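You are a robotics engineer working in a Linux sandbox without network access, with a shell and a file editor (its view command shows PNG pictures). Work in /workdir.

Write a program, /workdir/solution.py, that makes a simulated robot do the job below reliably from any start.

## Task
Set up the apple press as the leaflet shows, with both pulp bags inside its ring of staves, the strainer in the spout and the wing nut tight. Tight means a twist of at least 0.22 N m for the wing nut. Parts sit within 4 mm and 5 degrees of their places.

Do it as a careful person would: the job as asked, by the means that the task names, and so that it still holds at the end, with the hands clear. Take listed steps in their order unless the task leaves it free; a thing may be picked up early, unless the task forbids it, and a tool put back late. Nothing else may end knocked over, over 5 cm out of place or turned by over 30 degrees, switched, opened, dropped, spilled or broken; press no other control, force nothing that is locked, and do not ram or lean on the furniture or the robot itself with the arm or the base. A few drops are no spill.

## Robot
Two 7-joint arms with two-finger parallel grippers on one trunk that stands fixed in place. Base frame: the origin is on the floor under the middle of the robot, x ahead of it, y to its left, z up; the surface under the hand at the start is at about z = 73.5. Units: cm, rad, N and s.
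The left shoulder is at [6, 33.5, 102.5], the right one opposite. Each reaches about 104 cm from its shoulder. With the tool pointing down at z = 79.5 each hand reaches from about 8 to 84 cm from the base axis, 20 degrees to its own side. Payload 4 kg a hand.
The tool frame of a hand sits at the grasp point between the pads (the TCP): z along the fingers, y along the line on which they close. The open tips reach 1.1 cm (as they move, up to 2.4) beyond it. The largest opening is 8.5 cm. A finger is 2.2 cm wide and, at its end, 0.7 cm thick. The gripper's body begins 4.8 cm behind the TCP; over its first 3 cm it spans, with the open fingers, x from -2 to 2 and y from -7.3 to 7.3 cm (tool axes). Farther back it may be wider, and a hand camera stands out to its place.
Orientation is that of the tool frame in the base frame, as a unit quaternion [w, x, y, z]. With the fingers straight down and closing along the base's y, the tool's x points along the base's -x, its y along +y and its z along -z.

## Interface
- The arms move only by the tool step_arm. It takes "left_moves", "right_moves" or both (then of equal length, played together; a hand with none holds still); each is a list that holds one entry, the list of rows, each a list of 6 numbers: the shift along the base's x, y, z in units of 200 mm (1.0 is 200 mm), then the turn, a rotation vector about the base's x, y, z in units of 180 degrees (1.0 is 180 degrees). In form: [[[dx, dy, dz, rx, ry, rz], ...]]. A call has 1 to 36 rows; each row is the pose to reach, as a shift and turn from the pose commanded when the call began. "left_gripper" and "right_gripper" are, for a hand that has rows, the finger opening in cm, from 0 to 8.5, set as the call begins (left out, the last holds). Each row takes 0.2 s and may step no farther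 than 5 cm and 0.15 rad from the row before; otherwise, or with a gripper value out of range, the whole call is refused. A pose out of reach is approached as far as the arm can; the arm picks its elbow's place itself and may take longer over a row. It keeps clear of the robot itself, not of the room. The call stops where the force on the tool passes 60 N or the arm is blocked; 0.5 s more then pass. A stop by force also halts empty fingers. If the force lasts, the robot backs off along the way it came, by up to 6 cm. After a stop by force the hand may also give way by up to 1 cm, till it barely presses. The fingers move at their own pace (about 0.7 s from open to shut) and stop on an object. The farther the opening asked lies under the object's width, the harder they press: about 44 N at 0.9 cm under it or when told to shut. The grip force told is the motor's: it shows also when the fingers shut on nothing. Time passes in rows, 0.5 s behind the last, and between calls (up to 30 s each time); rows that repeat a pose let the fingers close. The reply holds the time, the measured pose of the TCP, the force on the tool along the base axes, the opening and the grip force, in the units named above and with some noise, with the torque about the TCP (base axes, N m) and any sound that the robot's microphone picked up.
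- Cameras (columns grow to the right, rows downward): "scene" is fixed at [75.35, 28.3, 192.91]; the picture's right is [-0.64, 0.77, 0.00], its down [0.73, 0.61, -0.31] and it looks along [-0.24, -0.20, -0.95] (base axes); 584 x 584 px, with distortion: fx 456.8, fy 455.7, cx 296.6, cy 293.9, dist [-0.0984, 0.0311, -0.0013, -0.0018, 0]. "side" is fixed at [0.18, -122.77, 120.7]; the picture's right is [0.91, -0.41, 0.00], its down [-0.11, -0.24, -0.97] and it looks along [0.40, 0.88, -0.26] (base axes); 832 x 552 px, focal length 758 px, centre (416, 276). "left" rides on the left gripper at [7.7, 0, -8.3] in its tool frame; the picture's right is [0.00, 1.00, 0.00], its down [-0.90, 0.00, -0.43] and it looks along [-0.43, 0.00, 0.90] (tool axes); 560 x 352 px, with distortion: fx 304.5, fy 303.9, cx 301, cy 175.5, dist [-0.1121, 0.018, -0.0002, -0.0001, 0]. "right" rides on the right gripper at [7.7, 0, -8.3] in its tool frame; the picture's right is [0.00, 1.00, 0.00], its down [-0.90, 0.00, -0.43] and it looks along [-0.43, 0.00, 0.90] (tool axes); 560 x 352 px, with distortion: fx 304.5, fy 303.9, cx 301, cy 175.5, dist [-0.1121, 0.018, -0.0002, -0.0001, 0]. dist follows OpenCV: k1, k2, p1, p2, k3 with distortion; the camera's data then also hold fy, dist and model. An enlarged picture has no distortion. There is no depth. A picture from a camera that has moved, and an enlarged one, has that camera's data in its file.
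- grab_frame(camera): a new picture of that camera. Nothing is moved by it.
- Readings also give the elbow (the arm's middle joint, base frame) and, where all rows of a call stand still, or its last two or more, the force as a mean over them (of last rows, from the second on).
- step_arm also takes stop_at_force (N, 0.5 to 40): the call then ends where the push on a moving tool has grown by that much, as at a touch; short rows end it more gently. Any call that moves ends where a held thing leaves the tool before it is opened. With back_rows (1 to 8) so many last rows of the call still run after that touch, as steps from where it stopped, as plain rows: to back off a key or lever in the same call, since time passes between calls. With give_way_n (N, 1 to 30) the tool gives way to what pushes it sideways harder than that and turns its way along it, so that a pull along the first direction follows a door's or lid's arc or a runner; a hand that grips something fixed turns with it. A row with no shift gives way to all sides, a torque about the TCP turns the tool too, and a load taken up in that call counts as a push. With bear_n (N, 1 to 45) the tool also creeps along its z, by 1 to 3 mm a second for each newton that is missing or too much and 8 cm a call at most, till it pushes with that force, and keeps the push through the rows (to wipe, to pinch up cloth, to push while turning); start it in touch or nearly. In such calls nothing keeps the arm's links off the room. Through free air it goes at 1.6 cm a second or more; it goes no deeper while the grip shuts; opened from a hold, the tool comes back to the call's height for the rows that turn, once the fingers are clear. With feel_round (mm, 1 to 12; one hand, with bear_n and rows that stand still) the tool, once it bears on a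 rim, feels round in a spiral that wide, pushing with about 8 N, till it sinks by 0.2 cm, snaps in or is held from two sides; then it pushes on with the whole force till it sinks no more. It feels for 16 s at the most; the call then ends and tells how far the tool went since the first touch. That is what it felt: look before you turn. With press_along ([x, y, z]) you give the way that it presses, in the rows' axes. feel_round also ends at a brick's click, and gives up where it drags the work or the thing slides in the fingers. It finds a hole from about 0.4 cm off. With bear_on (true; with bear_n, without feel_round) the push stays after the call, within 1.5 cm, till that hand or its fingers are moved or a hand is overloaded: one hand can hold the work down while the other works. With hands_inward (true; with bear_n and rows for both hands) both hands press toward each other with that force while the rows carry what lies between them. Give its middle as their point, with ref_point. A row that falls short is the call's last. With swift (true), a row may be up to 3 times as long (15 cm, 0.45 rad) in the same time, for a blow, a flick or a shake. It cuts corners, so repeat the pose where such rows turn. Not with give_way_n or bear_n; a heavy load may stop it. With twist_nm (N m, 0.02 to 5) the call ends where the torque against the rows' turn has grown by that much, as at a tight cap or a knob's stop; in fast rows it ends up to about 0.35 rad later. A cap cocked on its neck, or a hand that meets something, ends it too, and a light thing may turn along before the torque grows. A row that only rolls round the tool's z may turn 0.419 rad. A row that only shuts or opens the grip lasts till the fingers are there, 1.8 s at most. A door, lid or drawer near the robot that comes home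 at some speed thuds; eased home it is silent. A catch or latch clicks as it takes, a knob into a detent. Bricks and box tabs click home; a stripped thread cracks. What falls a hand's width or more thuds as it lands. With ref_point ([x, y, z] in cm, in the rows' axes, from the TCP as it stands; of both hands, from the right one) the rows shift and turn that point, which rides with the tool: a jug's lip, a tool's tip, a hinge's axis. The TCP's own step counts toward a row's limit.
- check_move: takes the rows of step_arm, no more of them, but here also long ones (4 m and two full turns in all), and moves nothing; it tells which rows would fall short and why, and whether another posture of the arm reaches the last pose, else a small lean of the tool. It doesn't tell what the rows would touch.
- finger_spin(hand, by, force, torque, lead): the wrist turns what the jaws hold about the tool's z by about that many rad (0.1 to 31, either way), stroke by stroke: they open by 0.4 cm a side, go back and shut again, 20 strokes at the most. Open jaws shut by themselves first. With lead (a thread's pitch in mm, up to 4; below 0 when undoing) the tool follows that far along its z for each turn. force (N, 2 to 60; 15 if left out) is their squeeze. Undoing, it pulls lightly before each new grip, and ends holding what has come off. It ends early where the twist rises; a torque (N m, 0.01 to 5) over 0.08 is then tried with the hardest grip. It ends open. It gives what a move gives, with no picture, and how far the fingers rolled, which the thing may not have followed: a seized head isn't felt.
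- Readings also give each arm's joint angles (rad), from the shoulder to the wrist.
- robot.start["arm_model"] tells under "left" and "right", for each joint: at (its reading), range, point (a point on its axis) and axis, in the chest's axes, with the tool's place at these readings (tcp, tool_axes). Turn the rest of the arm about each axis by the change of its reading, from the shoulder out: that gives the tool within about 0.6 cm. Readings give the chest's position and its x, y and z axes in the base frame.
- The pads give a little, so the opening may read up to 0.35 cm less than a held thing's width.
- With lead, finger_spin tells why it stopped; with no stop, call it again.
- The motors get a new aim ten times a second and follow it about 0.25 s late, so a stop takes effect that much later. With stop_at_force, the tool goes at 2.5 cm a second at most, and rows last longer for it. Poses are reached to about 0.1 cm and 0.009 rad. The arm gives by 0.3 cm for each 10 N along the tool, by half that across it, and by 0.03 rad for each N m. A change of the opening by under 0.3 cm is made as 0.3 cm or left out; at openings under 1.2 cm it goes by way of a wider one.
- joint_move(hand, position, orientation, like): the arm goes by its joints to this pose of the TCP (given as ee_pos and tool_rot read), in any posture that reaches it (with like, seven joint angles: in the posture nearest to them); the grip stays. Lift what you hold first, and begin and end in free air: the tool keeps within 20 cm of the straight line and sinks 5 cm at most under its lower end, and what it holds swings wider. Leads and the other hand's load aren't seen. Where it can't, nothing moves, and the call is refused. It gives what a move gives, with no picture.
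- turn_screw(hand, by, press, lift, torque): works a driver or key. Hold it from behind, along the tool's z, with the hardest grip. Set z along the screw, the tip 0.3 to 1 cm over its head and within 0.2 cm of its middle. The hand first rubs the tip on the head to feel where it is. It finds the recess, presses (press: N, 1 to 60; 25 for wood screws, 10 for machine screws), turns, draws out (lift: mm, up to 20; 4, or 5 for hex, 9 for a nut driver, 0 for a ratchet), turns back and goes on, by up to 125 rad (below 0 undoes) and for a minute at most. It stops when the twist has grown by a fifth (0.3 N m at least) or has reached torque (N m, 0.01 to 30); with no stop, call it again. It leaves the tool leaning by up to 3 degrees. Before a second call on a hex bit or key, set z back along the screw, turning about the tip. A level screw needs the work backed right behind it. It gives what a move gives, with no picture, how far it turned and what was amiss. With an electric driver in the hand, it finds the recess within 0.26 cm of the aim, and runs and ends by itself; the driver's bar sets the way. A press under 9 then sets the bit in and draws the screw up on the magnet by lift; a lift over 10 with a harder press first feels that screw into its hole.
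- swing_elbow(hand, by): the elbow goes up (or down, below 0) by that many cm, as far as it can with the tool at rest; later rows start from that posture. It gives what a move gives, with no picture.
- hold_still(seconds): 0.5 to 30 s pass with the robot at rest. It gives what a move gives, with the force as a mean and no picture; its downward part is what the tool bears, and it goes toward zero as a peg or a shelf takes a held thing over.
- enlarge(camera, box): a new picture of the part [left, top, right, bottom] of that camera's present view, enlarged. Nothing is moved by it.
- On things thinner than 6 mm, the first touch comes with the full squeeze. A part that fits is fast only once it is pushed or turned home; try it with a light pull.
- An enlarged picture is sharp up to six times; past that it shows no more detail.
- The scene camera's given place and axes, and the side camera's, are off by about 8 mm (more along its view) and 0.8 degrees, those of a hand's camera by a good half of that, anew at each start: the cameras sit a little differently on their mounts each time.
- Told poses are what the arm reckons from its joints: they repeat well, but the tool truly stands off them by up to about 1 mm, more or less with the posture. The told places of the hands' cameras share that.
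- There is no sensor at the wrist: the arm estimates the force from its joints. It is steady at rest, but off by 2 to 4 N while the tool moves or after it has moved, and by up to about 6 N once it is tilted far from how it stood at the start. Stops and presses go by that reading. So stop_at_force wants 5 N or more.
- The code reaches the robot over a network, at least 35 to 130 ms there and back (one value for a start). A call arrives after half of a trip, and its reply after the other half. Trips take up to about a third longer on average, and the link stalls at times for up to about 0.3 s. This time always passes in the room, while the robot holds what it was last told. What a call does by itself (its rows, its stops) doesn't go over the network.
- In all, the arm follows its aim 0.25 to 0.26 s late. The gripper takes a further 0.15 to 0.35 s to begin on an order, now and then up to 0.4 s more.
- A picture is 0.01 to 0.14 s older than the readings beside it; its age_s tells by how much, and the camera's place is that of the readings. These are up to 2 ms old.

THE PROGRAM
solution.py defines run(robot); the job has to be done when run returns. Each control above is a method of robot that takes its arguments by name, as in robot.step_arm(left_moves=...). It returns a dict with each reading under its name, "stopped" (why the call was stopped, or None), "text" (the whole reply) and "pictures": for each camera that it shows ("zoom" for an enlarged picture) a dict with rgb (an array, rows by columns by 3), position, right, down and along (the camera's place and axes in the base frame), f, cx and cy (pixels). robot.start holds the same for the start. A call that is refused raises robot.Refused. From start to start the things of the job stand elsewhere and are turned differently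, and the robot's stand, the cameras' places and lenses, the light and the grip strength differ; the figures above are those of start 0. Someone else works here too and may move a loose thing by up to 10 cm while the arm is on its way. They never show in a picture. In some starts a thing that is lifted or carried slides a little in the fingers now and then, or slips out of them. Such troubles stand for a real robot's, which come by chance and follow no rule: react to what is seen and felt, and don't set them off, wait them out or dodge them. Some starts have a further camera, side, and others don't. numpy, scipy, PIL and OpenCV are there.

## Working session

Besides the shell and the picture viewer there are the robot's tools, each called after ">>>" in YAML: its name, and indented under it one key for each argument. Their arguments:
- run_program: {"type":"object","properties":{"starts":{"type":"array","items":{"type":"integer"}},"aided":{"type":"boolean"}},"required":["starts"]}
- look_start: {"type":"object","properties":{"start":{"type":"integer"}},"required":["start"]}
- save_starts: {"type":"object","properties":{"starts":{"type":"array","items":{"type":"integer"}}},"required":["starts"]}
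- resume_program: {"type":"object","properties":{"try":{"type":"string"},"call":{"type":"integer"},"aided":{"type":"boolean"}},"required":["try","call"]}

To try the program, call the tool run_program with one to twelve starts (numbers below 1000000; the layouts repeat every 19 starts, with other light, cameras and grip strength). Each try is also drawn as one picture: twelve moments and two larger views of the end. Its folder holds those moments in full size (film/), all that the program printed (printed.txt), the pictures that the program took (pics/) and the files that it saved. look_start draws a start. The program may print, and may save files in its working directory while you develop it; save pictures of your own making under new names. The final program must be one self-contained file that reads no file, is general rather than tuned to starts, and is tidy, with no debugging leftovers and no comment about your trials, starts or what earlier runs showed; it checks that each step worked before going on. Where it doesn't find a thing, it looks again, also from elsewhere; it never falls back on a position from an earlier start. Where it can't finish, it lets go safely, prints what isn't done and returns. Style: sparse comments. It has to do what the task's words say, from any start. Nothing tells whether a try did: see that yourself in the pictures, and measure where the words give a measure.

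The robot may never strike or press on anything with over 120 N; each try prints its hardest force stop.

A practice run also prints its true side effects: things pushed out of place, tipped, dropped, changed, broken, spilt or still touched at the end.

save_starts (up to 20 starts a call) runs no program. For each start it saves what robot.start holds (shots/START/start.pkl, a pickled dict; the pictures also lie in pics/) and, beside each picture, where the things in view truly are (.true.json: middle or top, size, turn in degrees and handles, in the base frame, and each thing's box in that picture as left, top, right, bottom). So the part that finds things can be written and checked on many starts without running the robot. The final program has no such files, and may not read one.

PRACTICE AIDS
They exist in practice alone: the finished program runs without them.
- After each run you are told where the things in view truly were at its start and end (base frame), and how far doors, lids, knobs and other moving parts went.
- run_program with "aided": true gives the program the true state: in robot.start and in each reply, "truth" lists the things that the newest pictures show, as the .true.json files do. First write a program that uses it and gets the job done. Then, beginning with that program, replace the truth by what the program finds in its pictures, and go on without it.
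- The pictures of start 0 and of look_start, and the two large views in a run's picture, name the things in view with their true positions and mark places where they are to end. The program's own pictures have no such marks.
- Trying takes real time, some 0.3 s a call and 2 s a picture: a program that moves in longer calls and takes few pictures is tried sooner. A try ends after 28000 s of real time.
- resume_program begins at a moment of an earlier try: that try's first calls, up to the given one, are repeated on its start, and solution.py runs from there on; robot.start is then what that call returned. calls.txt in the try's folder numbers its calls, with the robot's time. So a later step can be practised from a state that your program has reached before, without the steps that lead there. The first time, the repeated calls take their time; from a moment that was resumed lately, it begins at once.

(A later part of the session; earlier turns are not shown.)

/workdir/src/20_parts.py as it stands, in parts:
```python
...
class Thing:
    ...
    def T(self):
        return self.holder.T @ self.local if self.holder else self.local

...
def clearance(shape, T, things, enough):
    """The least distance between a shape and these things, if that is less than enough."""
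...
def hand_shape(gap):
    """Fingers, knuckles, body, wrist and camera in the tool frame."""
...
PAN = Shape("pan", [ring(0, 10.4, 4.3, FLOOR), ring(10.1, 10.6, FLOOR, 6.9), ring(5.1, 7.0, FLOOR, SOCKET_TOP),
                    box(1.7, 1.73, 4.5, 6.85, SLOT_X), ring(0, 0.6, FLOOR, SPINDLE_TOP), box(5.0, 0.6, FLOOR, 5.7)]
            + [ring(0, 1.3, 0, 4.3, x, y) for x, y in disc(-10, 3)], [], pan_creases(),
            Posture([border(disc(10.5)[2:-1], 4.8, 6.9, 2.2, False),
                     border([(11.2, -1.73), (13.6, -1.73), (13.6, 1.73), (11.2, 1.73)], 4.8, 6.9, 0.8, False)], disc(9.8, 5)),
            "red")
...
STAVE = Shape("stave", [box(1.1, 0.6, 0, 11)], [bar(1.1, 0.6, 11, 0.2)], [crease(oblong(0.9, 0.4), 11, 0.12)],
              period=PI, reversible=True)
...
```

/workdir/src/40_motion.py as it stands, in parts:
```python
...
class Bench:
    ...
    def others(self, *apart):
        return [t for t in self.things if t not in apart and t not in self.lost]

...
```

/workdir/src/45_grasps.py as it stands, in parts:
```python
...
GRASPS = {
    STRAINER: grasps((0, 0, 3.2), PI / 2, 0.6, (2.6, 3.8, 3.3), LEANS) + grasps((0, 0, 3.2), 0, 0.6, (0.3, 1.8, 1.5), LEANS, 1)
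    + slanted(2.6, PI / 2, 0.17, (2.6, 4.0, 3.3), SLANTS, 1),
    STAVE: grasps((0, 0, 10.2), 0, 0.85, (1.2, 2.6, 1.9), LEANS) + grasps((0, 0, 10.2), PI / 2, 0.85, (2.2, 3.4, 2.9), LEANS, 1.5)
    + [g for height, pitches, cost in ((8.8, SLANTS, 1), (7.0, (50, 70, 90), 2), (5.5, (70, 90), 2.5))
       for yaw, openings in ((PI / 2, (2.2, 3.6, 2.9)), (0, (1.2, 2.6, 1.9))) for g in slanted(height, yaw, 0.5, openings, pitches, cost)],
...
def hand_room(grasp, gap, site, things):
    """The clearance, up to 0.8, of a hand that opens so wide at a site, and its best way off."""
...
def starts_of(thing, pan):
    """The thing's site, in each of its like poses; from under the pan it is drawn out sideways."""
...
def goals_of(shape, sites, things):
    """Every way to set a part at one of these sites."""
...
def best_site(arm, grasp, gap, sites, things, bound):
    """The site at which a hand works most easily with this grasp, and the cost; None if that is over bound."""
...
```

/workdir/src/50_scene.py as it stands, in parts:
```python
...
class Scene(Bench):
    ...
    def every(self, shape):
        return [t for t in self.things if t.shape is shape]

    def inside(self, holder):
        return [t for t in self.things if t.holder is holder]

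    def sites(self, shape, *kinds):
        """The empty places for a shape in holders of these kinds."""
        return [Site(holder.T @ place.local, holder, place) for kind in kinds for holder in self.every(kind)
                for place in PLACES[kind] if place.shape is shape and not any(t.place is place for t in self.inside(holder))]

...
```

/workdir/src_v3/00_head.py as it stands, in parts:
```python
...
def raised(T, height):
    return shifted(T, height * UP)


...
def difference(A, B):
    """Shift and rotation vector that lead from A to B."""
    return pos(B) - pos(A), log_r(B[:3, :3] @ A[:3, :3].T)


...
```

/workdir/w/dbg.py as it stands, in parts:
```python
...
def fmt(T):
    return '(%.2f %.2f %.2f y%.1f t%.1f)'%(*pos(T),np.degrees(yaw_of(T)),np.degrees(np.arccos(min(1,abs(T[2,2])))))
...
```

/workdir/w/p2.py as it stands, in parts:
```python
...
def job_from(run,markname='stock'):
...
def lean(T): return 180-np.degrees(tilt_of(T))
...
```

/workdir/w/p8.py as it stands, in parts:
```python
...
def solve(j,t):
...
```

```bash
cd /workdir; cat w/p2.py w/p8.py w/p5.py w/brief2.sh w/ed.py w/e12.py w/d1.py w/e11.py w/e13.py; wc -l w/dbg.py; cat w/dbg.py
```

```text
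from lib import *
import sys
exec(open('/workdir/w/dbg.py').read().replace("open('log.txt','w')","open('/tmp/log.txt','w')"))
def job_from(run,markname='stock'):
    o=pickle.load(open(glob.glob('/workdir/runs/%s/out.pkl'%run)[0],'rb')); n,st=o['extra']['marks'][markname]
    class R:
        start=pickle.load(open('/workdir/shots/0/start.pkl','rb')); Refused=KeyError
    R.start['arm_model']=st['model']
    j=Job(R)
    if 'lost' in st: load_state(j,st); return j
    for nm,loc,h in st['things']:
        if h is None: j.add(globals()[nm],loc)
    j.pan=j.things[0]; j.outline=cv2.convexHull(np.array([t.T[:2, 3] for t in j.others()], np.float32))
    return j
def lean(T): return 180-np.degrees(tilt_of(T))
def step(j,shape,quiet=False):
    t=time.time(); p=j.plan_next(shape,j.sites(shape,PAN)); t1=time.time(); a=p.arm
    a.gap=p.grasp.width; a.T=a.aim=shifted(p.start.T@p.grasp.tool,p.start.pull+5*UP); a.q=a.solve(a.T)[0]; a.held=p.thing; p.thing.holder=a; p.thing.place=None; p.thing.local=inv(p.grasp.tool)
    try: up,down,q=j.route(a,raised(p.goal.T,p.goal.rise+p.goal.slack)@p.grasp.tool,a.gap); lev=up[-1][2,3]
    except Trouble: lev=-1
    a.let_go().put(p.goal.T,p.goal.holder,p.goal.holder and p.goal.place)
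    txt='%s %s c%.1f w%.1f lean %.0f>%.0f %s%s%s lev %.0f %.1fs'%(shape.name[:5],a.side[0],p.cost,p.grasp.width,lean(p.start.T@p.grasp.tool),lean(p.goal.T@p.grasp.tool),where(p.goal),' slack' if p.goal.slack else '',' pull' if p.start.pull.any() else '',lev,t1-t)
    return p,txt
if __name__=='__main__':
  for r in sys.argv[1:]:
    j=job_from(r)
    for shape in ORDER:
        for _ in j.sites(shape,PAN): builtins.print(step(j,shape)[1])
from p2 import *
P=builtins.print
SH={'bag':BAG,'nut':NUT,'block':BLOCK,'stave':STAVE,'strainer':STRAINER,'plate':PLATE,'hoop':HOOP,'washer':WASHER}
RS={BAG:[np.eye(3),rot_y(PI/2),rot_y(-PI/2)],NUT:[LYING,LYING@rot_z(.2),LYING@rot_z(-.2),np.eye(3)],BLOCK:[np.eye(3),LYING,LYING],STAVE:[LYING,LYING@rot_z(PI/2)],STRAINER:[LYING]}
def sample(shape,k):
    rng=np.random.default_rng(k); r='023_start%d'%[60,61,62,63,65,66,67,68,69][k%9]
    log_=open('/workdir/runs/%s/log.txt'%r).read().split('\n'); ms=[l for l in log_ if ' PLAN '+shape.name in l]; l=ms[rng.integers(len(ms)) if shape is STAVE else min(len(ms)-1,rng.integers(2)) if shape is BAG else 0]
    j=job_from(r,'c'+l[1:l.index(']')]); xy=np.array([float(x) for x in l[l.index('(')+1:].split()[:2]])
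    for b in j.arms: b.T=b.aim=pose((30,54*b.sign,110),hand_rot(PI))
    t=min(j.every(shape),key=lambda t:norm(t.middle[:2]-xy)); a=t.middle[:2]; b=pos(j.pan.T)[:2]
    Rs=RS.get(shape,[np.eye(3)])
    while True:
        i=rng.integers(len(Rs)); p=a+(b-a)*rng.random()**1.5+rng.normal(size=2)*6; T=flat(*p,0,rng.random()*7)@pose(R=Rs[i])@pose(-shape.middle); T=raised(T,-shape.foot(T))
        if clearance(shape,T,j.others(t),1)>0.05 and p[0]>20 and norm(p-b)>12.5: break
    t.put(T); return j,t,i
def solve(j,t):
    txt=''
    for n in range(4):
        try: p=j.plan_next(t.shape,j.sites(t.shape,PAN))
        except Hopeless: return txt+'NOWAY'
        while p:
            txt+='%s%s%.0f:%s '%('' if p.thing is t else '*',p.arm.side[0],p.cost,where(p.goal)[:3]); q=p; p=p.onward
        q.thing.put(q.goal.T,q.goal.holder,q.goal.holder and q.goal.place)
        if t.holder is j.pan: return txt
        if q.thing is not t and t.shape is STAVE: return txt+'NOWAY'
    return txt+'LOOP'
if __name__=='__main__':
  for nm in sys.argv[2:]:
    shape=SH[nm]; res=[]; t0=time.time()
    for k in range(int(sys.argv[1])):
        j,t,i=sample(shape,k); near=min((clearance(shape,t.T,[o],9),o.shape.name) for o in j.others(t)); d=norm((t.middle-pos(j.pan.T))[:2]); s=solve(j,t)
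        res.append(s)
        if 'NOWAY' in s or 'LOOP' in s: P(' ',nm,k,'rest',i,'near %.1f %s'%near,'pan %.0f'%d,s,flush=True)
    import re
    P(nm,collections.Counter(re.sub(r'[lr]\d+:','',s).strip() for s in res).most_common(),'%.0fs'%(time.time()-t0),flush=True)
from p2 import *
P=builtins.print
def show(j,shape):
    t=time.time()
    try: p=j.plan_next(shape,j.sites(shape,PAN))
    except Hopeless: P('NO WAY %.1fs'%(time.time()-t)); return
    q=p
    while q:
        P(shape.name,q.arm.side,'c%.1f'%q.cost,'w',q.grasp.width,'lean %.0f>%.0f'%(lean(q.start.T@q.grasp.tool),lean(q.goal.T@q.grasp.tool)),where(q.goal),fmt(q.goal.T),end=' | '); q=q.onward
    P('%.1fs'%(time.time()-t)); return p
if __name__=='__main__':
  for m in ('c152','c172','c215'):
    j=job_from('023_start64',m); show(j,BAG)
  for r,m,sh in (('023_start66','l458',NUT),('023_start68','l462',NUT),('023_start64','l279',BAG)):
    j=job_from(r,m); o=pickle.load(open('/workdir/runs/%s/out.pkl'%r,'rb')); f=[f for f in o['fits'] if f.get('free')][-4:]; f=max(f,key=lambda f:f['share'])
    nut=j.lost.pop(); nut.put(f['T']); show(j,sh)
#!/bin/bash
# only the parts of the log round troubles
grep -E "PLAN|PRINT|DROP|LOCATED|TRUTH|FAILED" /workdir/runs/$1*/log.txt | grep -v "Trouble.*dropped" | awk '/PLAN/{ if(p||/table.*->.*(table|air|rack|tray)|air/){print} if(/-> pan/&&p==1)p=0; next} {print; p=1}' | sed -e "/DROP/s/(\([^y]*\)y.*/\1/" -e 's/pull \[0. 0.\] //; s/ slack 0$//; s/PRINT Trouble: the /!/; s/PLAN //; s/pulp bag/bag/; s/wing nut/nut/; s/ cost / c/; s/\([0-9]\.[0-9]\)[0-9]*/\1/g; s/\(LOCATED [a-z]* \)([^t]*\(t[0-9.]*\))/\1\2/; s/TRUTH.*err/err/; s/([^t)]*t\([0-9]*\)[^)]*)/\1/g' | awk '/ err /{printf " err %s",$NF; next} /DROP/{printf "\n%s",$0; next} {printf " | %s",$0}' | cut -c1-${2:-600}; echo
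def sub(f,a,b,n=1):
    f='/workdir/src/'+[x for x in __import__('os').listdir('/workdir/src') if x.startswith(str(f).zfill(2))][0]
    s=open(f).read(); assert s.count(a)>=1,(f,a); open(f,'w').write(s.replace(a,b,n))
TRUTH=[None]
_ga=Tap.__getattr__
def ga(s,n):
    f=_ga(s,n)
    def call(**k):
        out=f(**k)
        if out.get('truth'): TRUTH[0]=out['truth']
        return out
    return call
Tap.__getattr__=ga
_loc2=Scene.locate
def loc2(self,t):
    try: _loc2(self,t)
    finally:
        if TRUTH[0]:
            c=sorted([np.array(x['centre']) for x in TRUTH[0] if t.shape.name in x['name']],key=lambda c:norm(c-t.middle))
            log('TRUTH',t.shape.name,c[0] if c else None,'err %.2f'%norm(c[0]-t.middle) if c else '')
Scene.locate=loc2
DROPPED=set(); RNG=[None]
_sd=Mover.set_down
def sd(j,a,grasp,site,shaken,anyhow=False):
    t=a.held; rng=RNG[0]
    if id(t) not in DROPPED:
        DROPPED.add(id(t))
        if rng.random()<CHANCE.get(t.shape,0):
            up,down,q=j.route(a,shifted(site.T,site.pull+(site.slack+site.rise)*UP)@inv(t.local),a.gap)
            if rng.random()<UPSHARE.get(t.shape,.6) and len(up)>1: path=between(up,2.,.1); f=rng.random()**1.2; kind='up'
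            else:
                if len(up)>1: a.move(*up[1:])
                path=between(list(a.arc(a.T,a.q,down[0],q)),3.,.12); f=rng.random()**1.5; kind='swing'
            k=int(f*(len(path)-1))
            for i in range(0,k,30): a.play(path[i:min(i+30,k)])
            a.held=None; a.play(path[k:k+3],grip=min(8.5,a.gap+1.)); a.held=t
            log('DROP',t.shape.name,kind,fmt(t.T)); raise Astray(a.let_go(),'dropped '+kind)
    _sd(j,a,grasp,site,shaken,anyhow)
Mover.set_down=sd
def droprun(j,until=None):
    RNG[0]=np.random.default_rng(int(abs(j.robot.start['left_ee_pos'][0]*1000+j.robot.start['right_ee_pos'][1]*100)))
    n=0; res=[]; cur=None
    for step in range(90):
        if j.outline is not None and not j.lost and until and until(j): break
        try:
            now=len(j.inside(j.pan)) if j.pan else 0
            n=n+1 if now==cur else 0; cur=now
            if n>14 and not(j.left.held or j.right.held): raise Hopeless('loop')
            j.advance()
        except j.troubles as e:
            log('PRINT Trouble:',e)
            if 'dropped' in str(e) or 'slipped' in str(e): res.append(e.thing.shape.name[:5]+('*' if 'slipped' in str(e) else ''))
            if isinstance(e,Astray) and e.thing not in j.lost: j.lost.append(e.thing)
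        except Hopeless as e:
            print('HOPELESS',e); n=0
            shape=next((s for s in ORDER if j.sites(s,PAN)),None)
            if shape is None or 'pan is not' in str(e): break
            bad=(j.lost+[t for t in j.every(shape) if not t.holder]+[t for t in j.every(shape) if t.holder is not j.pan])[0]
            if bad.shape not in ORDER: break
            site=j.sites(bad.shape,PAN)[0]
            if bad in j.lost: j.lost.remove(bad)
            else: j.things.append(Thing(Shape('junk',bad.shape.bulk),bad.T)); globals()['JUNK%d'%len(j.things)]=j.things[-1].shape
            bad.put(site.T,j.pan,site.place)
            if shape not in(STRAINER,STAVE): break
        if j.tight: break
    j.withdraw(); print('drops',' '.join(res),'seated',len(j.inside(j.pan)),'tight',j.tight); side(j.robot,'end',pos(j.pan.T)+11*UP,12)
CHANCE={BAG:.7,HOOP:.6,PLATE:.6,BLOCK:.9,NUT:1,WASHER:.3}; UPSHARE={}
def run(robot): guarded(lambda: droprun(Job(Tap(robot))))
def run(robot): guarded(lambda: finish(Job(Tap(robot))))
_take=Mover.take
def take(j,p):
    _take(j,p)
    if p.start.place is ALOFT: side(j.robot,'after%d'%NCALL[0],p.thing.middle,22,'scene')
Mover.take=take
_jaws=Arm.jaws
def jaws(a,o):
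    _jaws(a,o); j=JOB[0]
    if j.partner(a).held: side(j.robot,'both%d'%NCALL[0],j.partner(a).held.middle,22,'scene'); side(j.robot,'sboth%d'%NCALL[0],j.partner(a).held.middle,18)
Arm.jaws=jaws
def upto(j,n):
    for _ in range(6):
        if len(j.inside(j.pan))>=n and not j.lost: break
        try: j.advance()
        except j.troubles as e:
            print('Trouble:',e)
            if isinstance(e,Astray) and e.thing not in j.lost: j.lost.append(e.thing)
    j.withdraw(); print(j.undone())
def run(robot): guarded(lambda: upto(restore(robot,BLOB),3))
123 w/dbg.py

import pickle, time as _time
np.set_printoptions(precision=2,suppress=True,linewidth=170)
LOG=open('log.txt','w'); PICS=[]; NCALL=[0]
def log(*a): print('[%d]'%NCALL[0],*a,file=LOG,flush=True)
def fmt(T):
    return '(%.2f %.2f %.2f y%.1f t%.1f)'%(*pos(T),np.degrees(yaw_of(T)),np.degrees(np.arccos(min(1,abs(T[2,2])))))
class Tap:
    def __init__(s,r): s.r=r; s.start=r.start; s.Refused=r.Refused
    def __getattr__(s,n):
        def call(**k):
            NCALL[0]+=1
            try: out=getattr(s.r,n)(**k)
            except Exception as e:
                log(n,'REFUSED',e); NCALL[0]-=1; raise
            if n not in('enlarge','grab_frame'):
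                side=k.get('hand') or ('left' if 'left_moves' in k else 'right')
                extra=[l for l in out['text'].split('\n') if l and not l.startswith(('left_','right_','chest','time_s','left joints','right joints'))]
                o={a:(round(b,2) if isinstance(b,float) else b) for a,b in k.items() if a not in('hand','position','orientation','like') and 'moves' not in a}
                log(' ',n[:4],side[0],len(k[side+'_moves'][0]) if side+'_moves' in k else '',o or '','t%.0f'%out['time_s'],np.array(out[side+'_ee_pos']),'g',out[side+'_finger_gap'],'F',np.round(out[side+'_force'],1),'M',np.array(out[side+'_torque']),'q',np.round(out[side+'_joint angles'],1),out['stopped'] or '',extra or '')
            return out
        return call
_vinit=View.__init__
def _init(self,picture,tcp,gap,error,margin):
    _vinit(self,picture,tcp,gap,error,margin); self.id=len(PICS); p=dict(picture); p['rgb']=cv2.imencode('.jpg',np.ascontiguousarray(p['rgb']),[1,97])[1]; p.update(tp=np.array(tcp),gap=gap,err=error.copy(),margin=margin,call=NCALL[0]); PICS.append(p)
View.__init__=_init
FITS=[]; QUIET=[False]
_fit=fit
def nameof(sh): return ([n for n,v in globals().items() if v is sh]+['SPINDLE'])[0]
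def fit(views,shape,T,things=(),*a,**k):
    T1=_fit(views,shape,T,things,*a,**k)
    if QUIET[0]: return T1
    sup=views[0].support(shape,T1,things)
    d=difference(T,T1); log('fit',shape.name,'pics',[v.id for v in views],fmt(T1),'moved',d[0],np.degrees(d[1]),'sup %.2f'%sup)
    FITS.append(dict(pics=[v.id for v in views],shape=nameof(shape),T0=T,T=T1,share=sup,things=[(nameof(t.shape),t.T) for t in things],uv=[v.project(v.edges(shape,T1,things)[:,:3]) for v in views]))
    return T1
_search=search
def search(views,shape,*a,**k):
    r=_search(views,shape,*a,**k); log('search',shape.name,[v.id for v in views][:2],[('%.2f'%s,fmt(T)) for s,T in r]); return r
EXTRA={}
def dump(): pickle.dump(dict(pics=PICS,fits=FITS,extra=EXTRA),open('out.pkl','wb'))
SIDE={}
def side(robot,name,P,half=8,cam='side'):
    try: c=SIDE.get(cam) or robot.start['pictures'].get(cam) or robot.grab_frame(camera=cam)['pictures'][cam]; SIDE[cam]=c
    except Exception: return
    d=np.array(P)-c['position']; z=d@c['along']; u=c['cx']+c['f']*(d@c['right'])/z; v=c['cy']+c['f']*(d@c['down'])/z; h=half*c['f']/z
    H,W=c['rgb'].shape[:2]; w=h*W/H
    u=np.clip(u,w,W-w); v=np.clip(v,h,H-h)
    p=robot.enlarge(camera=cam,box=[float(u-w),float(v-h),float(u+w),float(v+h)])['pictures']['zoom']; cv2.imwrite('side_'+name+'.png',p['rgb'][:,:,::-1])
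def state(j):
    names={v:n for n,v in globals().items() if isinstance(v,Shape)}
    idx=lambda h: None if h is None else h.side if isinstance(h,Arm) else j.things.index(h)
    pl=lambda t: None if t.place is None else [p is t.place for p in PLACES[t.holder.shape]].index(True)
    return dict(things=[(names[t.shape],t.local,idx(t.holder),pl(t)) for t in j.things],err={a.side:a.cam_error for a in j.arms},parked=[a.side for a in j.parked],
        lost=[j.things.index(t) for t in j.lost],outline=j.outline,
        model=j.model,lens={a.side:{k:a.lens[k] for k in('f','cx','cy')} for a in j.arms})
def mark(j,name):
    EXTRA.setdefault('marks',{})[name]=(NCALL[0],state(j)); log('MARK',name)
def load_state(j,st):
    arms={a.side:a for a in j.arms}
    j.things=[Thing(globals()[nm],loc) for nm,loc,h,p in st['things']]
    for t,(nm,loc,h,p) in zip(j.things,st['things']):
        t.holder=None if h is None else arms[h] if isinstance(h,str) else j.things[h]
        if p is not None: t.place=PLACES[t.holder.shape][p]
        if isinstance(h,str): arms[h].held=t
    for s,a in arms.items(): a.cam_error=st['err'][s]; a.calibrated=True
    j.parked={arms[s] for s in st['parked']}; j.pan=j.things[0]; j.lost=[j.things[i] for i in st['lost']]; j.outline=st['outline']
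def restore(robot,blob):
    import base64
    n,st=pickle.loads(base64.b64decode(blob)); NCALL[0]=n
    tap=Tap(robot); tap.start=dict(robot.start); tap.start['arm_model']=st['model']
    tap.start['pictures']={s:dict(l,rgb=np.zeros((352,560,3))) for s,l in st['lens'].items()}
    if 'left_ee_pos' not in tap.start: tap.start.update({k:v for k,v in robot.hold_still(seconds=.5).items() if k!='pictures'}); NCALL[0]+=1
    j=Job(tap); load_state(j,st)
    return j
_jinit=Job.__init__
JOB=[None]
def jinit(self,robot): _jinit(self,robot); self.model=robot.start['arm_model']; self.robot=robot; JOB[0]=self
Job.__init__=jinit
def note(self,what,arm,*a):
    t=arm.held
    if what=='HOLD':
        view,fits,sup=a
        def rel(T):
            p=apply(arm.T,[0,0,reach(arm.gap)-.8]); M=T@inv(t.T); d=apply(M,p)-p; r=np.degrees(log_r(M[:3,:3]))
            return '(dz%.2f x%.2f p%.1f y%.1f)'%(d[2],d@np.cross(-UP,arm.T[:3,1]),r@arm.T[:3,1],r[2])
        log('HOLD',t.shape.name,'pic',view.id,np.array(sup),rel(fits[0]),'SLID'+rel(fits[sup.argmax()]) if sup.argmax() else '')
    else: log(what,t.shape.name,'short %.2f'%(t.T[2,3]-a[0].T[2,3]-a[0].slack),'offset',a[1])
Mover.note=note
def where(s): return (getattr(getattr(s.holder,'shape',0),'name','hand') if s.holder else 'air' if s.place is ALOFT else 'table')
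_carry=Mover.carry
def carry(self,p):
    if p.start.place is not ALOFT: mark(self,'c%d'%NCALL[0])
    log('PLAN',p.thing.shape.name,p.arm.side,'cost %.1f'%p.cost,'w',p.grasp.width,'g',[g is p.grasp for g in GRASPS[p.thing.shape]].index(True),where(p.start),fmt(p.start.T@p.grasp.tool),'pull',p.start.pull[:2],'->',where(p.goal),fmt(p.goal.T@p.grasp.tool),'slack',p.goal.slack); _carry(self,p)
Mover.carry=carry
_locate=Scene.locate
def locate(self,t):
    mark(self,'l%d'%NCALL[0]); log('LOCATE',t.shape.name,fmt(t.T)); _locate(self,t); log('LOCATED',t.shape.name,fmt(t.T),t.middle,where(t))
Scene.locate=locate
_ff=fit_freely
def fit_freely(views,shape,T,things):
    QUIET[0]=True
    try: r=_ff(views,shape,T,things)
    finally: QUIET[0]=False
    log('free',shape.name,[v.id for v in views],'%.2f'%r[0],apply(r[1],shape.middle),'tilt %.0f'%np.degrees(tilt_of(r[1])))
    FITS.append(dict(pics=[v.id for v in views],shape=nameof(shape),T0=T,T=r[1],share=r[0],free=True,things=[(nameof(t.shape),t.T) for t in things],uv=[v.project(v.edges(shape,r[1],things)[:,:3]) for v in views]))
    return r
import builtins,traceback
NP=[0]
def print(*a,**k):
    if k.get('file'): return builtins.print(*a,**k)
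    log('PRINT',*a); NP[0]+=1
    if NP[0]<12 or 'Trouble' not in str(a[0]): builtins.print('[%d]'%NCALL[0],str(' '.join(map(str,a)))[:110])
_run=run
def guarded(f,*a):
    t0=_time.process_time()
    try: f(*a)
    except Exception as e: log('FAILED',traceback.format_exc()); print('FAILED',repr(e)[:150])
    finally: log('cpu',_time.process_time()-t0); dump()
def finish(j):
    try: j.work(); j.review()
    except (Hopeless,*j.troubles) as e: print('Stopped:',e)
    j.withdraw(); print(j.undone() or 'done'); side(j.robot,'end',pos(j.pan.T)+11*UP,12)
```

```bash
cd /workdir; ls runs/026*; w/brief2.sh 026_start72 900; grep -n "stop" runs/026_start72*/log.txt | grep -iv "stop_at_force" | head; grep -n "84\." runs/026_start72*/calls.txt | head
```

```text
runs/026_start70:
calls.txt
film
film.png
log.txt
out.pkl
pics
printed.txt
side_end.png
solution.py

runs/026_start71:
calls.txt
film
film.png
log.txt
out.pkl
pics
printed.txt
side_end.png
solution.py

runs/026_start72:
calls.txt
film
film.png
log.txt
out.pkl
pics
printed.txt
side_end.png
solution.py

runs/026_start73:
calls.txt
film
film.png
log.txt
out.pkl
pics
printed.txt
side_end.png
solution.py

runs/026_start74:
calls.txt
film
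film.png
log.txt
out.pkl
pics
printed.txt
side_end.png
solution.py

runs/026_start75:
calls.txt
film
film.png
log.txt
out.pkl
pics
printed.txt
side_end.png
solution.py

runs/026_start76:
calls.txt
film
film.png
log.txt
out.pkl
pics
printed.txt
side_end.png
solution.py

runs/026_start77:
calls.txt
film
film.png
log.txt
out.pkl
pics
printed.txt
side_end.png
solution.py

runs/026_start78:
calls.txt
film
film.png
log.txt
out.pkl
pics
printed.txt
side_end.png
solution.py

runs/026_start79:
calls.txt
film
film.png
log.txt
out.pkl
pics
printed.txt
side_end.png
solution.py
 | [332] stave right c7.1 w 1.2 g 46 rack 50 -> air 50 | [348] stave left c1.4 w 1.2 g 5 air 30 -> rack 30 | [371] stave left c7.9 w 2.2 g 40 rack 50 -> air 50 | [385] stave right c2.8 w 2.2 g 21 air 40 -> rack 40 | [404] stave left c6.7 w 1.2 g 46 rack 50 -> air 50 | [418] stave right c1.4 w 1.2 g 5 air 30 -> rack 30 | [439] stave left c6.8 w 1.2 g 46 rack 50 -> air 50 | [455] stave right c1.4 w 1.2 g 5 air 30 -> rack 30 | [477] stave left c6.7 w 1.2 g 46 rack 50 -> air 50 | [492] stave right c1.4 w 1.2 g 5 air 30 -> rack 30 | [514] stave left c6.8 w 1.2 g 46 rack 50 -> air 50 | [530] stave right c1.4 w 1.2 g 5 air 30 -> rack 30 | [552] stave left c6.7 w 1.2 g 46 rack 50 -> air 50 | [567] stave right c1.4 w 1.2 g 5 air 30 -> rack 30 | [588] stave left c6.8 w 1.2 g 46 rack 50 -> air 50 | [604] stave right c1.4 w 1.2 g 5 air 30 -> rack 30 | [627] stave left c6.7 w 1.2 g 46 rack 50 -> air 
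[906] DROP hoop up 62.7 -25.1 103.5  | [923] LOCATED hoop t0.0 [ 61.1  -24.8  74.5 ] table | [923] TRUTH hoop None  | [923] hoop right c1.9 w 1.4 g 11 table 10 -> pan 10
[952] DROP plate up 69.2 56.0 82.1  | [969] LOCATED plate t0.0 [69.0 56.1  75.2 ] table | [969] TRUTH plate None  | [969] plate left c1.0 w 3.2 g 2 table 10 -> pan 10
[994] DROP block up 43.5 13.2 88.5  | [1011] LOCATED block t0.0 [44.5  3.2 75.3 ] table | [1011] TRUTH block None  | [1011] block left c0.2 w 4.8 g 1 table 10 -> pan 10
[1057] DROP nut swing 64.3 16.5 101.4  | [1077] LOCATED nut t31.9 [61.7 19.3 88.2] table | [1077] TRUTH nut None  | [1077] PRINT HOPELESS there is no way to bring the nut to its place | [1078] PRINT drops hoop plate block wing  seated 20 tight False

893:[651]   step l 6  t1998 [ 57.07   3.15 101.42] g 2.52 F [-1.5 -1.1 -1.3] M [ 0.03 -0.39  0.19] q [-0.1  0.7 -0.4  1.4 -0.6  1.1  1.6] stopped in row 6 (left hand): the arm was blocked (hand on the other arm); the commanded pose is now the measured one ['stops so far: 1', 'stopped in row 6 (left hand): the arm was blocked (hand on the other arm); the commanded pose is now the measured one']
894:[652]   step r 6  t1999 [ 57.     0.07 107.83] g 1.2 F [ 1.2 -2.6  0.4] M [0.13 0.1  0.  ] q [ 0.1  0.6 -0.4  1.1 -0.3  1.2 -1.9]  ['stops so far: 1']
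895:[653]   step l 21  t2004 [ 57.03   3.14 126.38] g 1.92 F [ 0.7 -1.8  1.6] M [ 0.23  0.21 -0.41] q [ 0.   0.6 -0.4  0.6 -0.6  1.7  1.1]  ['stops so far: 1']
896:[654]   join l   t2010 [ 29.96  54.01 110.01] g 1.92 F [ 1.2 -1.  -1.4] M [0.09 0.13 0.13] q [-1.9  0.4 -1.7  1.6  0.4  1.5  0.2]  ['stops so far: 1']
897:[655]   join r   t2018 [60.13 -8.61 94.67] g 1.2 F [ 1.  -0.8  1.3] M [-0.05  0.13 -0.23] q [-0.   0.7 -0.7  1.4  0.4  0.9  0.3]  ['stops so far: 1']
898:[656]   join r   t2024 [61.08 -5.71 91.65] g 1.2 F [ 0.2 -1.1  0.7] M [-0.06 -0.1  -0.08] q [-0.1  0.8 -0.9  1.7  1.1  0.6  2.4]  ['stops so far: 1']
906:[660]   step r 2 {'right_gripper': 1.9} t2035 [61.22 -5.7  85.7 ] g 1.88 F [ 0.6 -2.8  1.6] M [0.13 0.17 0.07] q [-0.1  0.8 -0.8  1.7  1.3  0.5  2.2]  ['stops so far: 1']
907:[661]   step r 6  t2037 [61.25 -5.72 90.69] g 1.88 F [ 1.9 -0.5  0.6] M [-0.23  0.37 -0.1 ] q [-0.1  0.8 -0.9  1.7  1.1  0.6  2.3]  ['stops so far: 1']
912:[663]   step r 3  t2068 [61.25 -5.72 93.18] g 1.88 F [ 1.1 -1.3 -0.5] M [ 0.13  0.12 -0.09] q [-0.1  0.7 -1.   1.7  1.   0.7  2.4]  ['stops so far: 1']
913:[664]   join r   t2072 [ 53.48 -43.38 103.42] g 1.88 F [2.4 0.3 0.6] M [-0.42  0.21 -0.26] q [-1.1  0.6 -1.3  1.6  0.7  1.1  1.3]  ['stops so far: 1']
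456:456 1284.6 s step_arm
564:564 1684.6 s step_arm
809:809 2584.4 s joint_move
810:810 2584.5 s enlarge
895:895 2884.1 s step_arm
896:896 2884.2 s enlarge
962:962 3084.4 s joint_move
963:963 3084.5 s enlarge
1002:1002 3184.2 s joint_move
1003:1003 3184.2 s grab_frame
```

```bash
cd /workdir; cat w/lib.py; cat build.sh
```

```text
import glob,pickle,time
for _f in sorted(glob.glob('/workdir/src/*.py')): exec(compile(open(_f).read(),_f,'exec'))
np.set_printoptions(precision=3,suppress=True,linewidth=170)
def mkview(p,err=np.eye(4),gap=8.5,margin=.6): return View(p if p['rgb'].ndim==3 else dict(p,rgb=cv2.imdecode(p['rgb'],1)),p['tp'],p.get('gap',gap),p.get('err',err),margin)
def draw(v,items,k=1,im=None):
    if im is None:
        im=v.rgb[:,:,::-1].copy(); im[v.blocked>0]=im[v.blocked>0]*.6+np.array([80,0,0])
        im=cv2.resize(im,None,fx=k,fy=k,interpolation=cv2.INTER_CUBIC)
    for sh,T in items:
        P=v.edges(sh,T)[:,:3] if (sh.solids or len(sh.creases)) else apply(T,sh.cloud)
        for p in (v.project(P)+.5)*k-.5: cv2.circle(im,(int(p[0]*16),int(p[1]*16)),14,(0,255,0),-1,cv2.LINE_AA,4)
    return im
def sheet(ims,n,out='/workdir/w/a.png'):
    h=max(i.shape[0] for i in ims); w=max(i.shape[1] for i in ims)
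    T=np.zeros((h*((len(ims)+n-1)//n),w*n,3),np.uint8)
    for k,i in enumerate(ims): T[k//n*h:k//n*h+i.shape[0],k%n*w:k%n*w+i.shape[1]]=i
    cv2.imwrite(out,T)
def fmt(T): return '(%.2f %.2f %.2f %.1f)'%(*pos(T),np.degrees(yaw_of(T)))
import os
if os.path.exists('/workdir/w/a.png'): os.remove('/workdir/w/a.png')
def load(d):
    o=pickle.load(open('/workdir/runs/%s/out.pkl'%d,'rb')); o['V']=lambda i:mkview(o['pics'][i],margin=o['pics'][i]['margin'])
    for f in o['fits']: f['th']=[Thing(globals()[n],T) for n,T in f['things']]; f['sh']=globals()[f['shape']]
    return o
#!/bin/bash
# build.sh            -> final solution;  build.sh w/x.py -> debug build with that driver
cd /workdir
if [ -z "$1" ]; then cat src/*.py > solution.py; else cat src/*.py w/dbg.py "$1" > solution.py; fi
python -c "import ast;ast.parse(open('/workdir/solution.py').read())"
```

```bash
cd /workdir; sed -n 880,894p runs/026_start72/log.txt | cut -c1-260; grep -n "PLAN" runs/026_start72/log.txt | sed -n 13,16p | cut -c1-250; grep -n "PLAN" runs/026_start72/log.txt | awk -F'[][]' '$2>620 && $2<720' | cut -c1-250
cat > w/t1.py <<'E'
from p2 import *
P=builtins.print
j=job_from('026_start72','c332')
P(fmt(j.pan.T)); 
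for t in j.inside(None): P(t.shape.name,fmt(t.T))
st=[t for t in j.every(STAVE) if t.holder is not j.pan]; P(len(st),[fmt(t.T) for t in st])
seats=j.sites(STAVE,PAN); P([fmt(s.T) for s in seats])
t=st[0]; things=j.others(t); goals=goals_of(STAVE,seats,things); starts=starts_of(t,j.pan)
for a in j.arms:
  for i,g in enumerate(GRASPS[STAVE][:20]):
    c0,s0=best_site(a,g,g.before,starts,things,99); c1,s1=best_site(a,g,g.after,goals,things,99)
    P(a.side,i,g.width,'%.1f %.1f'%(c0,c1))
E
cd w; python t1.py
```

```text
[641] fit stave pics [115] (57.04 0.00 88.47 y90.2 t0.6) moved [ 0.   -0.02  0.03] [-0.41 -0.    0.  ] sup 0.77
[641] fit stave pics [115] (57.04 0.00 88.47 y90.2 t0.6) moved [ 0.   -0.02  0.03] [-0.41 -0.    0.  ] sup 0.77
[641] HOLD stave pic 115 [0.87 0.77] (dz0.02 x0.04 p0.4 y0.0) 
[641] PLAN stave right cost 1.4 w 1.2 g 5 air (57.00 -0.78 100.06 y-90.0 t30.0) pull [0. 0.] -> rack (61.15 -5.70 85.66 y-149.5 t30.0) slack 0
[642]   step r 7  t1976 [ 30.   -53.99 117.53] g 1.88 F [-0.5 -1.7 -0.8] M [ 0.02  0.06 -0.33] q [-1.9  0.3 -1.7  1.4  0.3  1.8  0.3]  
[643]   step r 2 {'right_gripper': 2.6} t1978 [ 29.99 -54.   117.52] g 2.56 F [-0.4 -1.8 -0.8] M [ 0.03  0.06 -0.34] q [-1.9  0.3 -1.7  1.4  0.3  1.8  0.3]  
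[644]   join r   t1982 [ 52.37 -34.97 117.95] g 2.56 F [ 0.1 -1.5  1.7] M [-0.1  -0.06 -0.19] q [-0.8  0.5 -1.   1.1  0.1  1.7 -0.9]  
[645]   join r   t1986 [ 57.15  -0.69 117.47] g 2.56 F [ 1.1 -2.6  1.9] M [ 0.03  0.16 -0.19] q [ 0.2  0.6 -0.4  0.7 -0.2  1.6 -2.1]  
[646]   step r 11  t1989 [ 57.07  -0.71 105.04] g 2.56 F [ 1.1 -1.7  0.6] M [ 0.03  0.18 -0.18] q [ 0.1  0.6 -0.4  1.2 -0.3  1.2 -1.9]  
[647] fit stave pics [116] (57.02 -0.20 88.47 y91.4 t0.6) moved [-0.02 -0.2   0.  ] [-0.  -0.   1.2] sup 0.88
[648]   step r 4 {'stop_at_force': 9} t1992 [ 57.09  -0.91 100.03] g 2.56 F [ 1.5 -2.8  1.1] M [ 0.21  0.18 -0.2 ] q [ 0.1  0.7 -0.4  1.3 -0.3  1.1 -1.8]  
[649]   step r 2 {'right_gripper': 0.0} t1993 [ 57.11  -0.91 100.05] g 1.2 F [ 1.7 -2.3  0.9] M [-0.01  0.12 -0.49] q [ 0.1  0.7 -0.4  1.3 -0.3  1.1 -1.8]  
[650]   step l 2 {'left_gripper': 1.9} t1995 [57.04  2.08 97.03] g 1.88 F [-0.1 -0.8  0.7] M [ 0.05  0.12 -0.07] q [-0.1  0.7 -0.5  1.5 -0.7  0.9  1.8]  
[651]   step l 6  t1998 [ 57.07   3.15 101.42] g 2.52 F [-1.5 -1.1 -1.3] M [ 0.03 -0.39  0.19] q [-0.1  0.7 -0.4  1.4 -0.6  1.1  1.6] stopped in row 6 (left hand): the arm was blocked (hand on the other arm); the commanded pose is now the measured one ['stops 
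[652]   step r 6  t1999 [ 57.     0.07 107.83] g 1.2 F [ 1.2 -2.6  0.4] M [0.13 0.1  0.  ] q [ 0.1  0.6 -0.4  1.1 -0.3  1.2 -1.9]  ['stops so far: 1']
404:[281] PLAN stave left cost 1.9 w 1.2 g 0 rack (52.52 -10.78 85.87 y-149.5 t0.0) pull [0. 0.] -> pan (60.57 21.26 90.27 y-141.2 t0.0) slack 0
428:[298] PLAN stave left cost 1.9 w 1.2 g 0 rack (49.88 -6.30 85.87 y-149.5 t0.0) pull [0. 0.] -> pan (58.40 15.66 90.27 y98.8 t0.0) slack 0
453:[315] PLAN stave left cost 1.9 w 1.2 g 0 rack (54.39 38.57 85.87 y-1.0 t0.0) pull [0. 0.] -> pan (58.74 18.75 90.27 y-111.2 t0.0) slack 0
478:[332] PLAN stave right cost 7.1 w 1.2 g 46 rack (52.23 33.41 82.66 y-1.0 t50.0) pull [0. 0.] -> air (57.00 -2.06 97.06 y90.0 t50.0) slack 0
866:[627] PLAN stave left cost 6.7 w 1.2 g 46 rack (55.42 -9.19 82.66 y31.4 t50.0) pull [0. 0.] -> air (57.00 2.06 97.06 y-90.0 t50.0) slack 0
883:[641] PLAN stave right cost 1.4 w 1.2 g 5 air (57.00 -0.78 100.06 y-90.0 t30.0) pull [0. 0.] -> rack (61.15 -5.70 85.66 y-149.5 t30.0) slack 0
911:[662] PLAN stave left cost 6.8 w 1.2 g 46 rack (60.08 -6.38 82.66 y32.0 t50.0) pull [0. 0.] -> air (57.00 2.06 97.06 y-90.0 t50.0) slack 0
929:[677] PLAN stave right cost 1.4 w 1.2 g 5 air (57.00 -0.78 100.06 y-90.0 t30.0) pull [0. 0.] -> rack (56.49 -8.44 85.66 y-149.5 t30.0) slack 0
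961:[700] PLAN stave left cost 6.7 w 1.2 g 46 rack (55.48 -9.14 82.66 y31.5 t50.0) pull [0. 0.] -> air (57.00 2.06 97.06 y-90.0 t50.0) slack 0
979:[715] PLAN stave right cost 1.4 w 1.2 g 5 air (57.00 -0.78 100.06 y-90.0 t30.0) pull [0. 0.] -> rack (61.15 -5.70 85.66 y-149.5 t30.0) slack 0
(64.33 16.58 73.50 y173.8 t0.0)
pan (64.33 16.58 73.50 y173.8 t0.0)
leaflet (91.72 -5.26 73.50 y180.0 t0.0)
rack (59.74 35.88 73.50 y-1.0 t0.0)
rack (55.85 -5.80 73.50 y30.5 t0.0)
plate (69.23 56.11 73.50 y0.0 t0.0)
tray (43.86 36.29 73.50 y101.0 t0.0)
wing nut (44.24 23.32 74.90 y93.2 t90.0)
hoop (62.53 -25.07 73.50 y178.4 t0.0)
block (43.45 13.23 73.51 y3.0 t1.6)
1 ['(54.29 33.38 74.10 y-1.0 t0.0)']
['(69.92 14.40 78.50 y68.8 t0.0)']
left 0 1.2 0.0 99.0
left 1 1.2 0.1 99.0
left 2 1.2 0.1 99.0
left 3 1.2 0.2 99.0
left 4 1.2 0.3 99.0
left 5 1.2 0.9 99.0
left 6 1.2 0.9 99.0
left 7 1.2 2.6 99.0
left 8 1.2 2.6 99.0
left 9 1.2 99.0 99.0
left 10 2.2 0.0 99.0
left 11 2.2 0.1 99.0
left 12 2.2 0.1 99.0
left 13 2.2 0.2 99.0
left 14 2.2 0.2 99.0
left 15 2.2 0.4 99.0
left 16 2.2 0.4 99.0
left 17 2.2 0.7 99.0
left 18 2.2 0.7 99.0
left 19 2.2 1.0 99.0
right 0 1.2 99.0 99.0
right 1 1.2 99.0 99.0
right 2 1.2 99.0 99.0
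right 3 1.2 99.0 99.0
right 4 1.2 99.0 99.0
right 5 1.2 99.0 99.0
right 6 1.2 99.0 99.0
right 7 1.2 99.0 99.0
right 8 1.2 99.0 99.0
right 9 1.2 1.6 99.0
right 10 2.2 99.0 99.0
right 11 2.2 99.0 99.0
right 12 2.2 99.0 99.0
right 13 2.2 99.0 99.0
right 14 2.2 99.0 99.0
right 15 2.2 0.8 99.0
right 16 2.2 0.8 99.0
right 17 2.2 0.7 99.0
right 18 2.2 0.7 99.0
right 19 2.2 1.0 99.0
```

```bash
cd /workdir; cat > w/t1.py <<'E'
from p2 import *
P=builtins.print
j=job_from('026_start72','c332')
st=[t for t in j.every(STAVE) if t.holder is not j.pan]
seats=j.sites(STAVE,PAN)
t=st[0]; things=j.others(t); goals=goals_of(STAVE,seats,things); starts=starts_of(t,j.pan)
P(len(goals),[g.rise for g in goals])
for o in j.inside(j.pan): 
    if o.shape is STAVE:
        d=difference(o.T,j.pan.T@o.place.local); P(fmt(o.T),d[0],np.degrees(d[1]))
a=j.left
for i,g in enumerate(GRASPS[STAVE][:10]):
  for s in goals:
    tool=s.T@g.tool
    if lean(tool)>95: continue
    r=hand_room(g,g.after,s,things)
    w=min((clearance(hand_shape(g.after),tool,[o],1),o.shape.name,fmt(o.T)) for o in things)
    P(i,'%.0f'%lean(tool),'%.1f %.1f'%(a.solve(tool)[1],a.solve(raised(tool,s.rise))[1]),'room %.2f'%r[0],w)
E
cd w; python t1.py
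```

```text
4 [13, 13, 13, 13]
(58.71 18.76 78.50 y68.7 t0.0) [ 0.02 -0.01  0.  ] [  -0.     -0.   -179.91]
(59.67 12.82 78.50 y128.6 t0.0) [-0.02  0.01  0.  ] [  -0.     -0.   -179.88]
(63.42 22.51 78.50 y-171.4 t0.0) [-0.01 -0.    0.  ] [0.   0.   0.18]
(65.19 10.62 78.50 y8.4 t0.0) [0.05 0.03 0.  ] [0.   0.   0.37]
(68.98 20.41 78.50 y-51.2 t0.0) [ 0.03 -0.08  0.  ] [  0.     0.   179.95]
(60.54 21.22 78.50 y38.4 t0.0) [0.03 0.04 0.  ] [  -0.     -0.   -179.68]
(58.39 15.72 78.50 y-81.3 t0.0) [ 0.   -0.06  0.  ] [0.   0.   0.09]
(66.50 22.15 78.50 y158.7 t0.0) [0.   0.02 0.  ] [0.   0.   0.04]
(62.20 11.01 78.50 y158.7 t0.0) [-0.05 -0.03  0.  ] [  -0.     -0.   -179.97]
(70.29 17.44 78.50 y98.6 t0.0) [-0.03  0.05  0.  ] [0.   0.   0.14]
(68.04 11.88 78.50 y38.5 t0.0) [0.04 0.02 0.  ] [0.   0.   0.23]
0 0 0.0 inf room -1.74 (np.float64(-1.7384214221677539), 'leaflet', '(91.72 -5.26 73.50 y180.0 t0.0)')
0 0 0.0 inf room -1.58 (np.float64(-1.5809196147817417), 'leaflet', '(91.72 -5.26 73.50 y180.0 t0.0)')
1 10 0.0 inf room -1.73 (np.float64(-1.7304454318708942), 'leaflet', '(91.72 -5.26 73.50 y180.0 t0.0)')
1 10 0.1 inf room -1.62 (np.float64(-1.6207787872752277), 'leaflet', '(91.72 -5.26 73.50 y180.0 t0.0)')
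2 10 0.1 inf room -1.80 (np.float64(-1.7972019957353247), 'leaflet', '(91.72 -5.26 73.50 y180.0 t0.0)')
2 10 0.0 inf room -1.73 (np.float64(-1.7304454318708942), 'leaflet', '(91.72 -5.26 73.50 y180.0 t0.0)')
3 20 0.0 inf room -1.31 (np.float64(-1.3091472260736623), 'leaflet', '(91.72 -5.26 73.50 y180.0 t0.0)')
3 20 0.2 inf room -1.77 (np.float64(-1.767008525404142), 'leaflet', '(91.72 -5.26 73.50 y180.0 t0.0)')
4 20 0.2 inf room -1.75 (np.float64(-1.7551425654695372), 'leaflet', '(91.72 -5.26 73.50 y180.0 t0.0)')
4 20 0.0 inf room -1.31 (np.float64(-1.3091472260736623), 'leaflet', '(91.72 -5.26 73.50 y180.0 t0.0)')
5 30 0.0 3.7 room -0.89 (np.float64(-0.8911438562870551), 'leaflet', '(91.72 -5.26 73.50 y180.0 t0.0)')
5 30 0.6 inf room -1.74 (np.float64(-1.7342118286867851), 'leaflet', '(91.72 -5.26 73.50 y180.0 t0.0)')
6 30 0.6 inf room -1.66 (np.float64(-1.655973255847952), 'leaflet', '(91.72 -5.26 73.50 y180.0 t0.0)')
6 30 0.0 3.7 room -0.89 (np.float64(-0.8911438562870586), 'leaflet', '(91.72 -5.26 73.50 y180.0 t0.0)')
7 40 0.0 2.7 room -0.49 (np.float64(-0.4891361433821011), 'leaflet', '(91.72 -5.26 73.50 y180.0 t0.0)')
7 40 2.2 inf room -1.64 (np.float64(-1.6347216779590354), 'leaflet', '(91.72 -5.26 73.50 y180.0 t0.0)')
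8 40 2.2 inf room -1.64 (np.float64(-1.634721677959032), 'leaflet', '(91.72 -5.26 73.50 y180.0 t0.0)')
8 40 0.0 2.7 room -0.49 (np.float64(-0.4891361433821082), 'leaflet', '(91.72 -5.26 73.50 y180.0 t0.0)')
9 50 inf inf room -1.04 (np.float64(-1.0349722945688704), 'leaflet', '(91.72 -5.26 73.50 y180.0 t0.0)')
9 50 0.1 2.2 room -0.12 (np.float64(-0.11533888828971328), 'leaflet', '(91.72 -5.26 73.50 y180.0 t0.0)')
```

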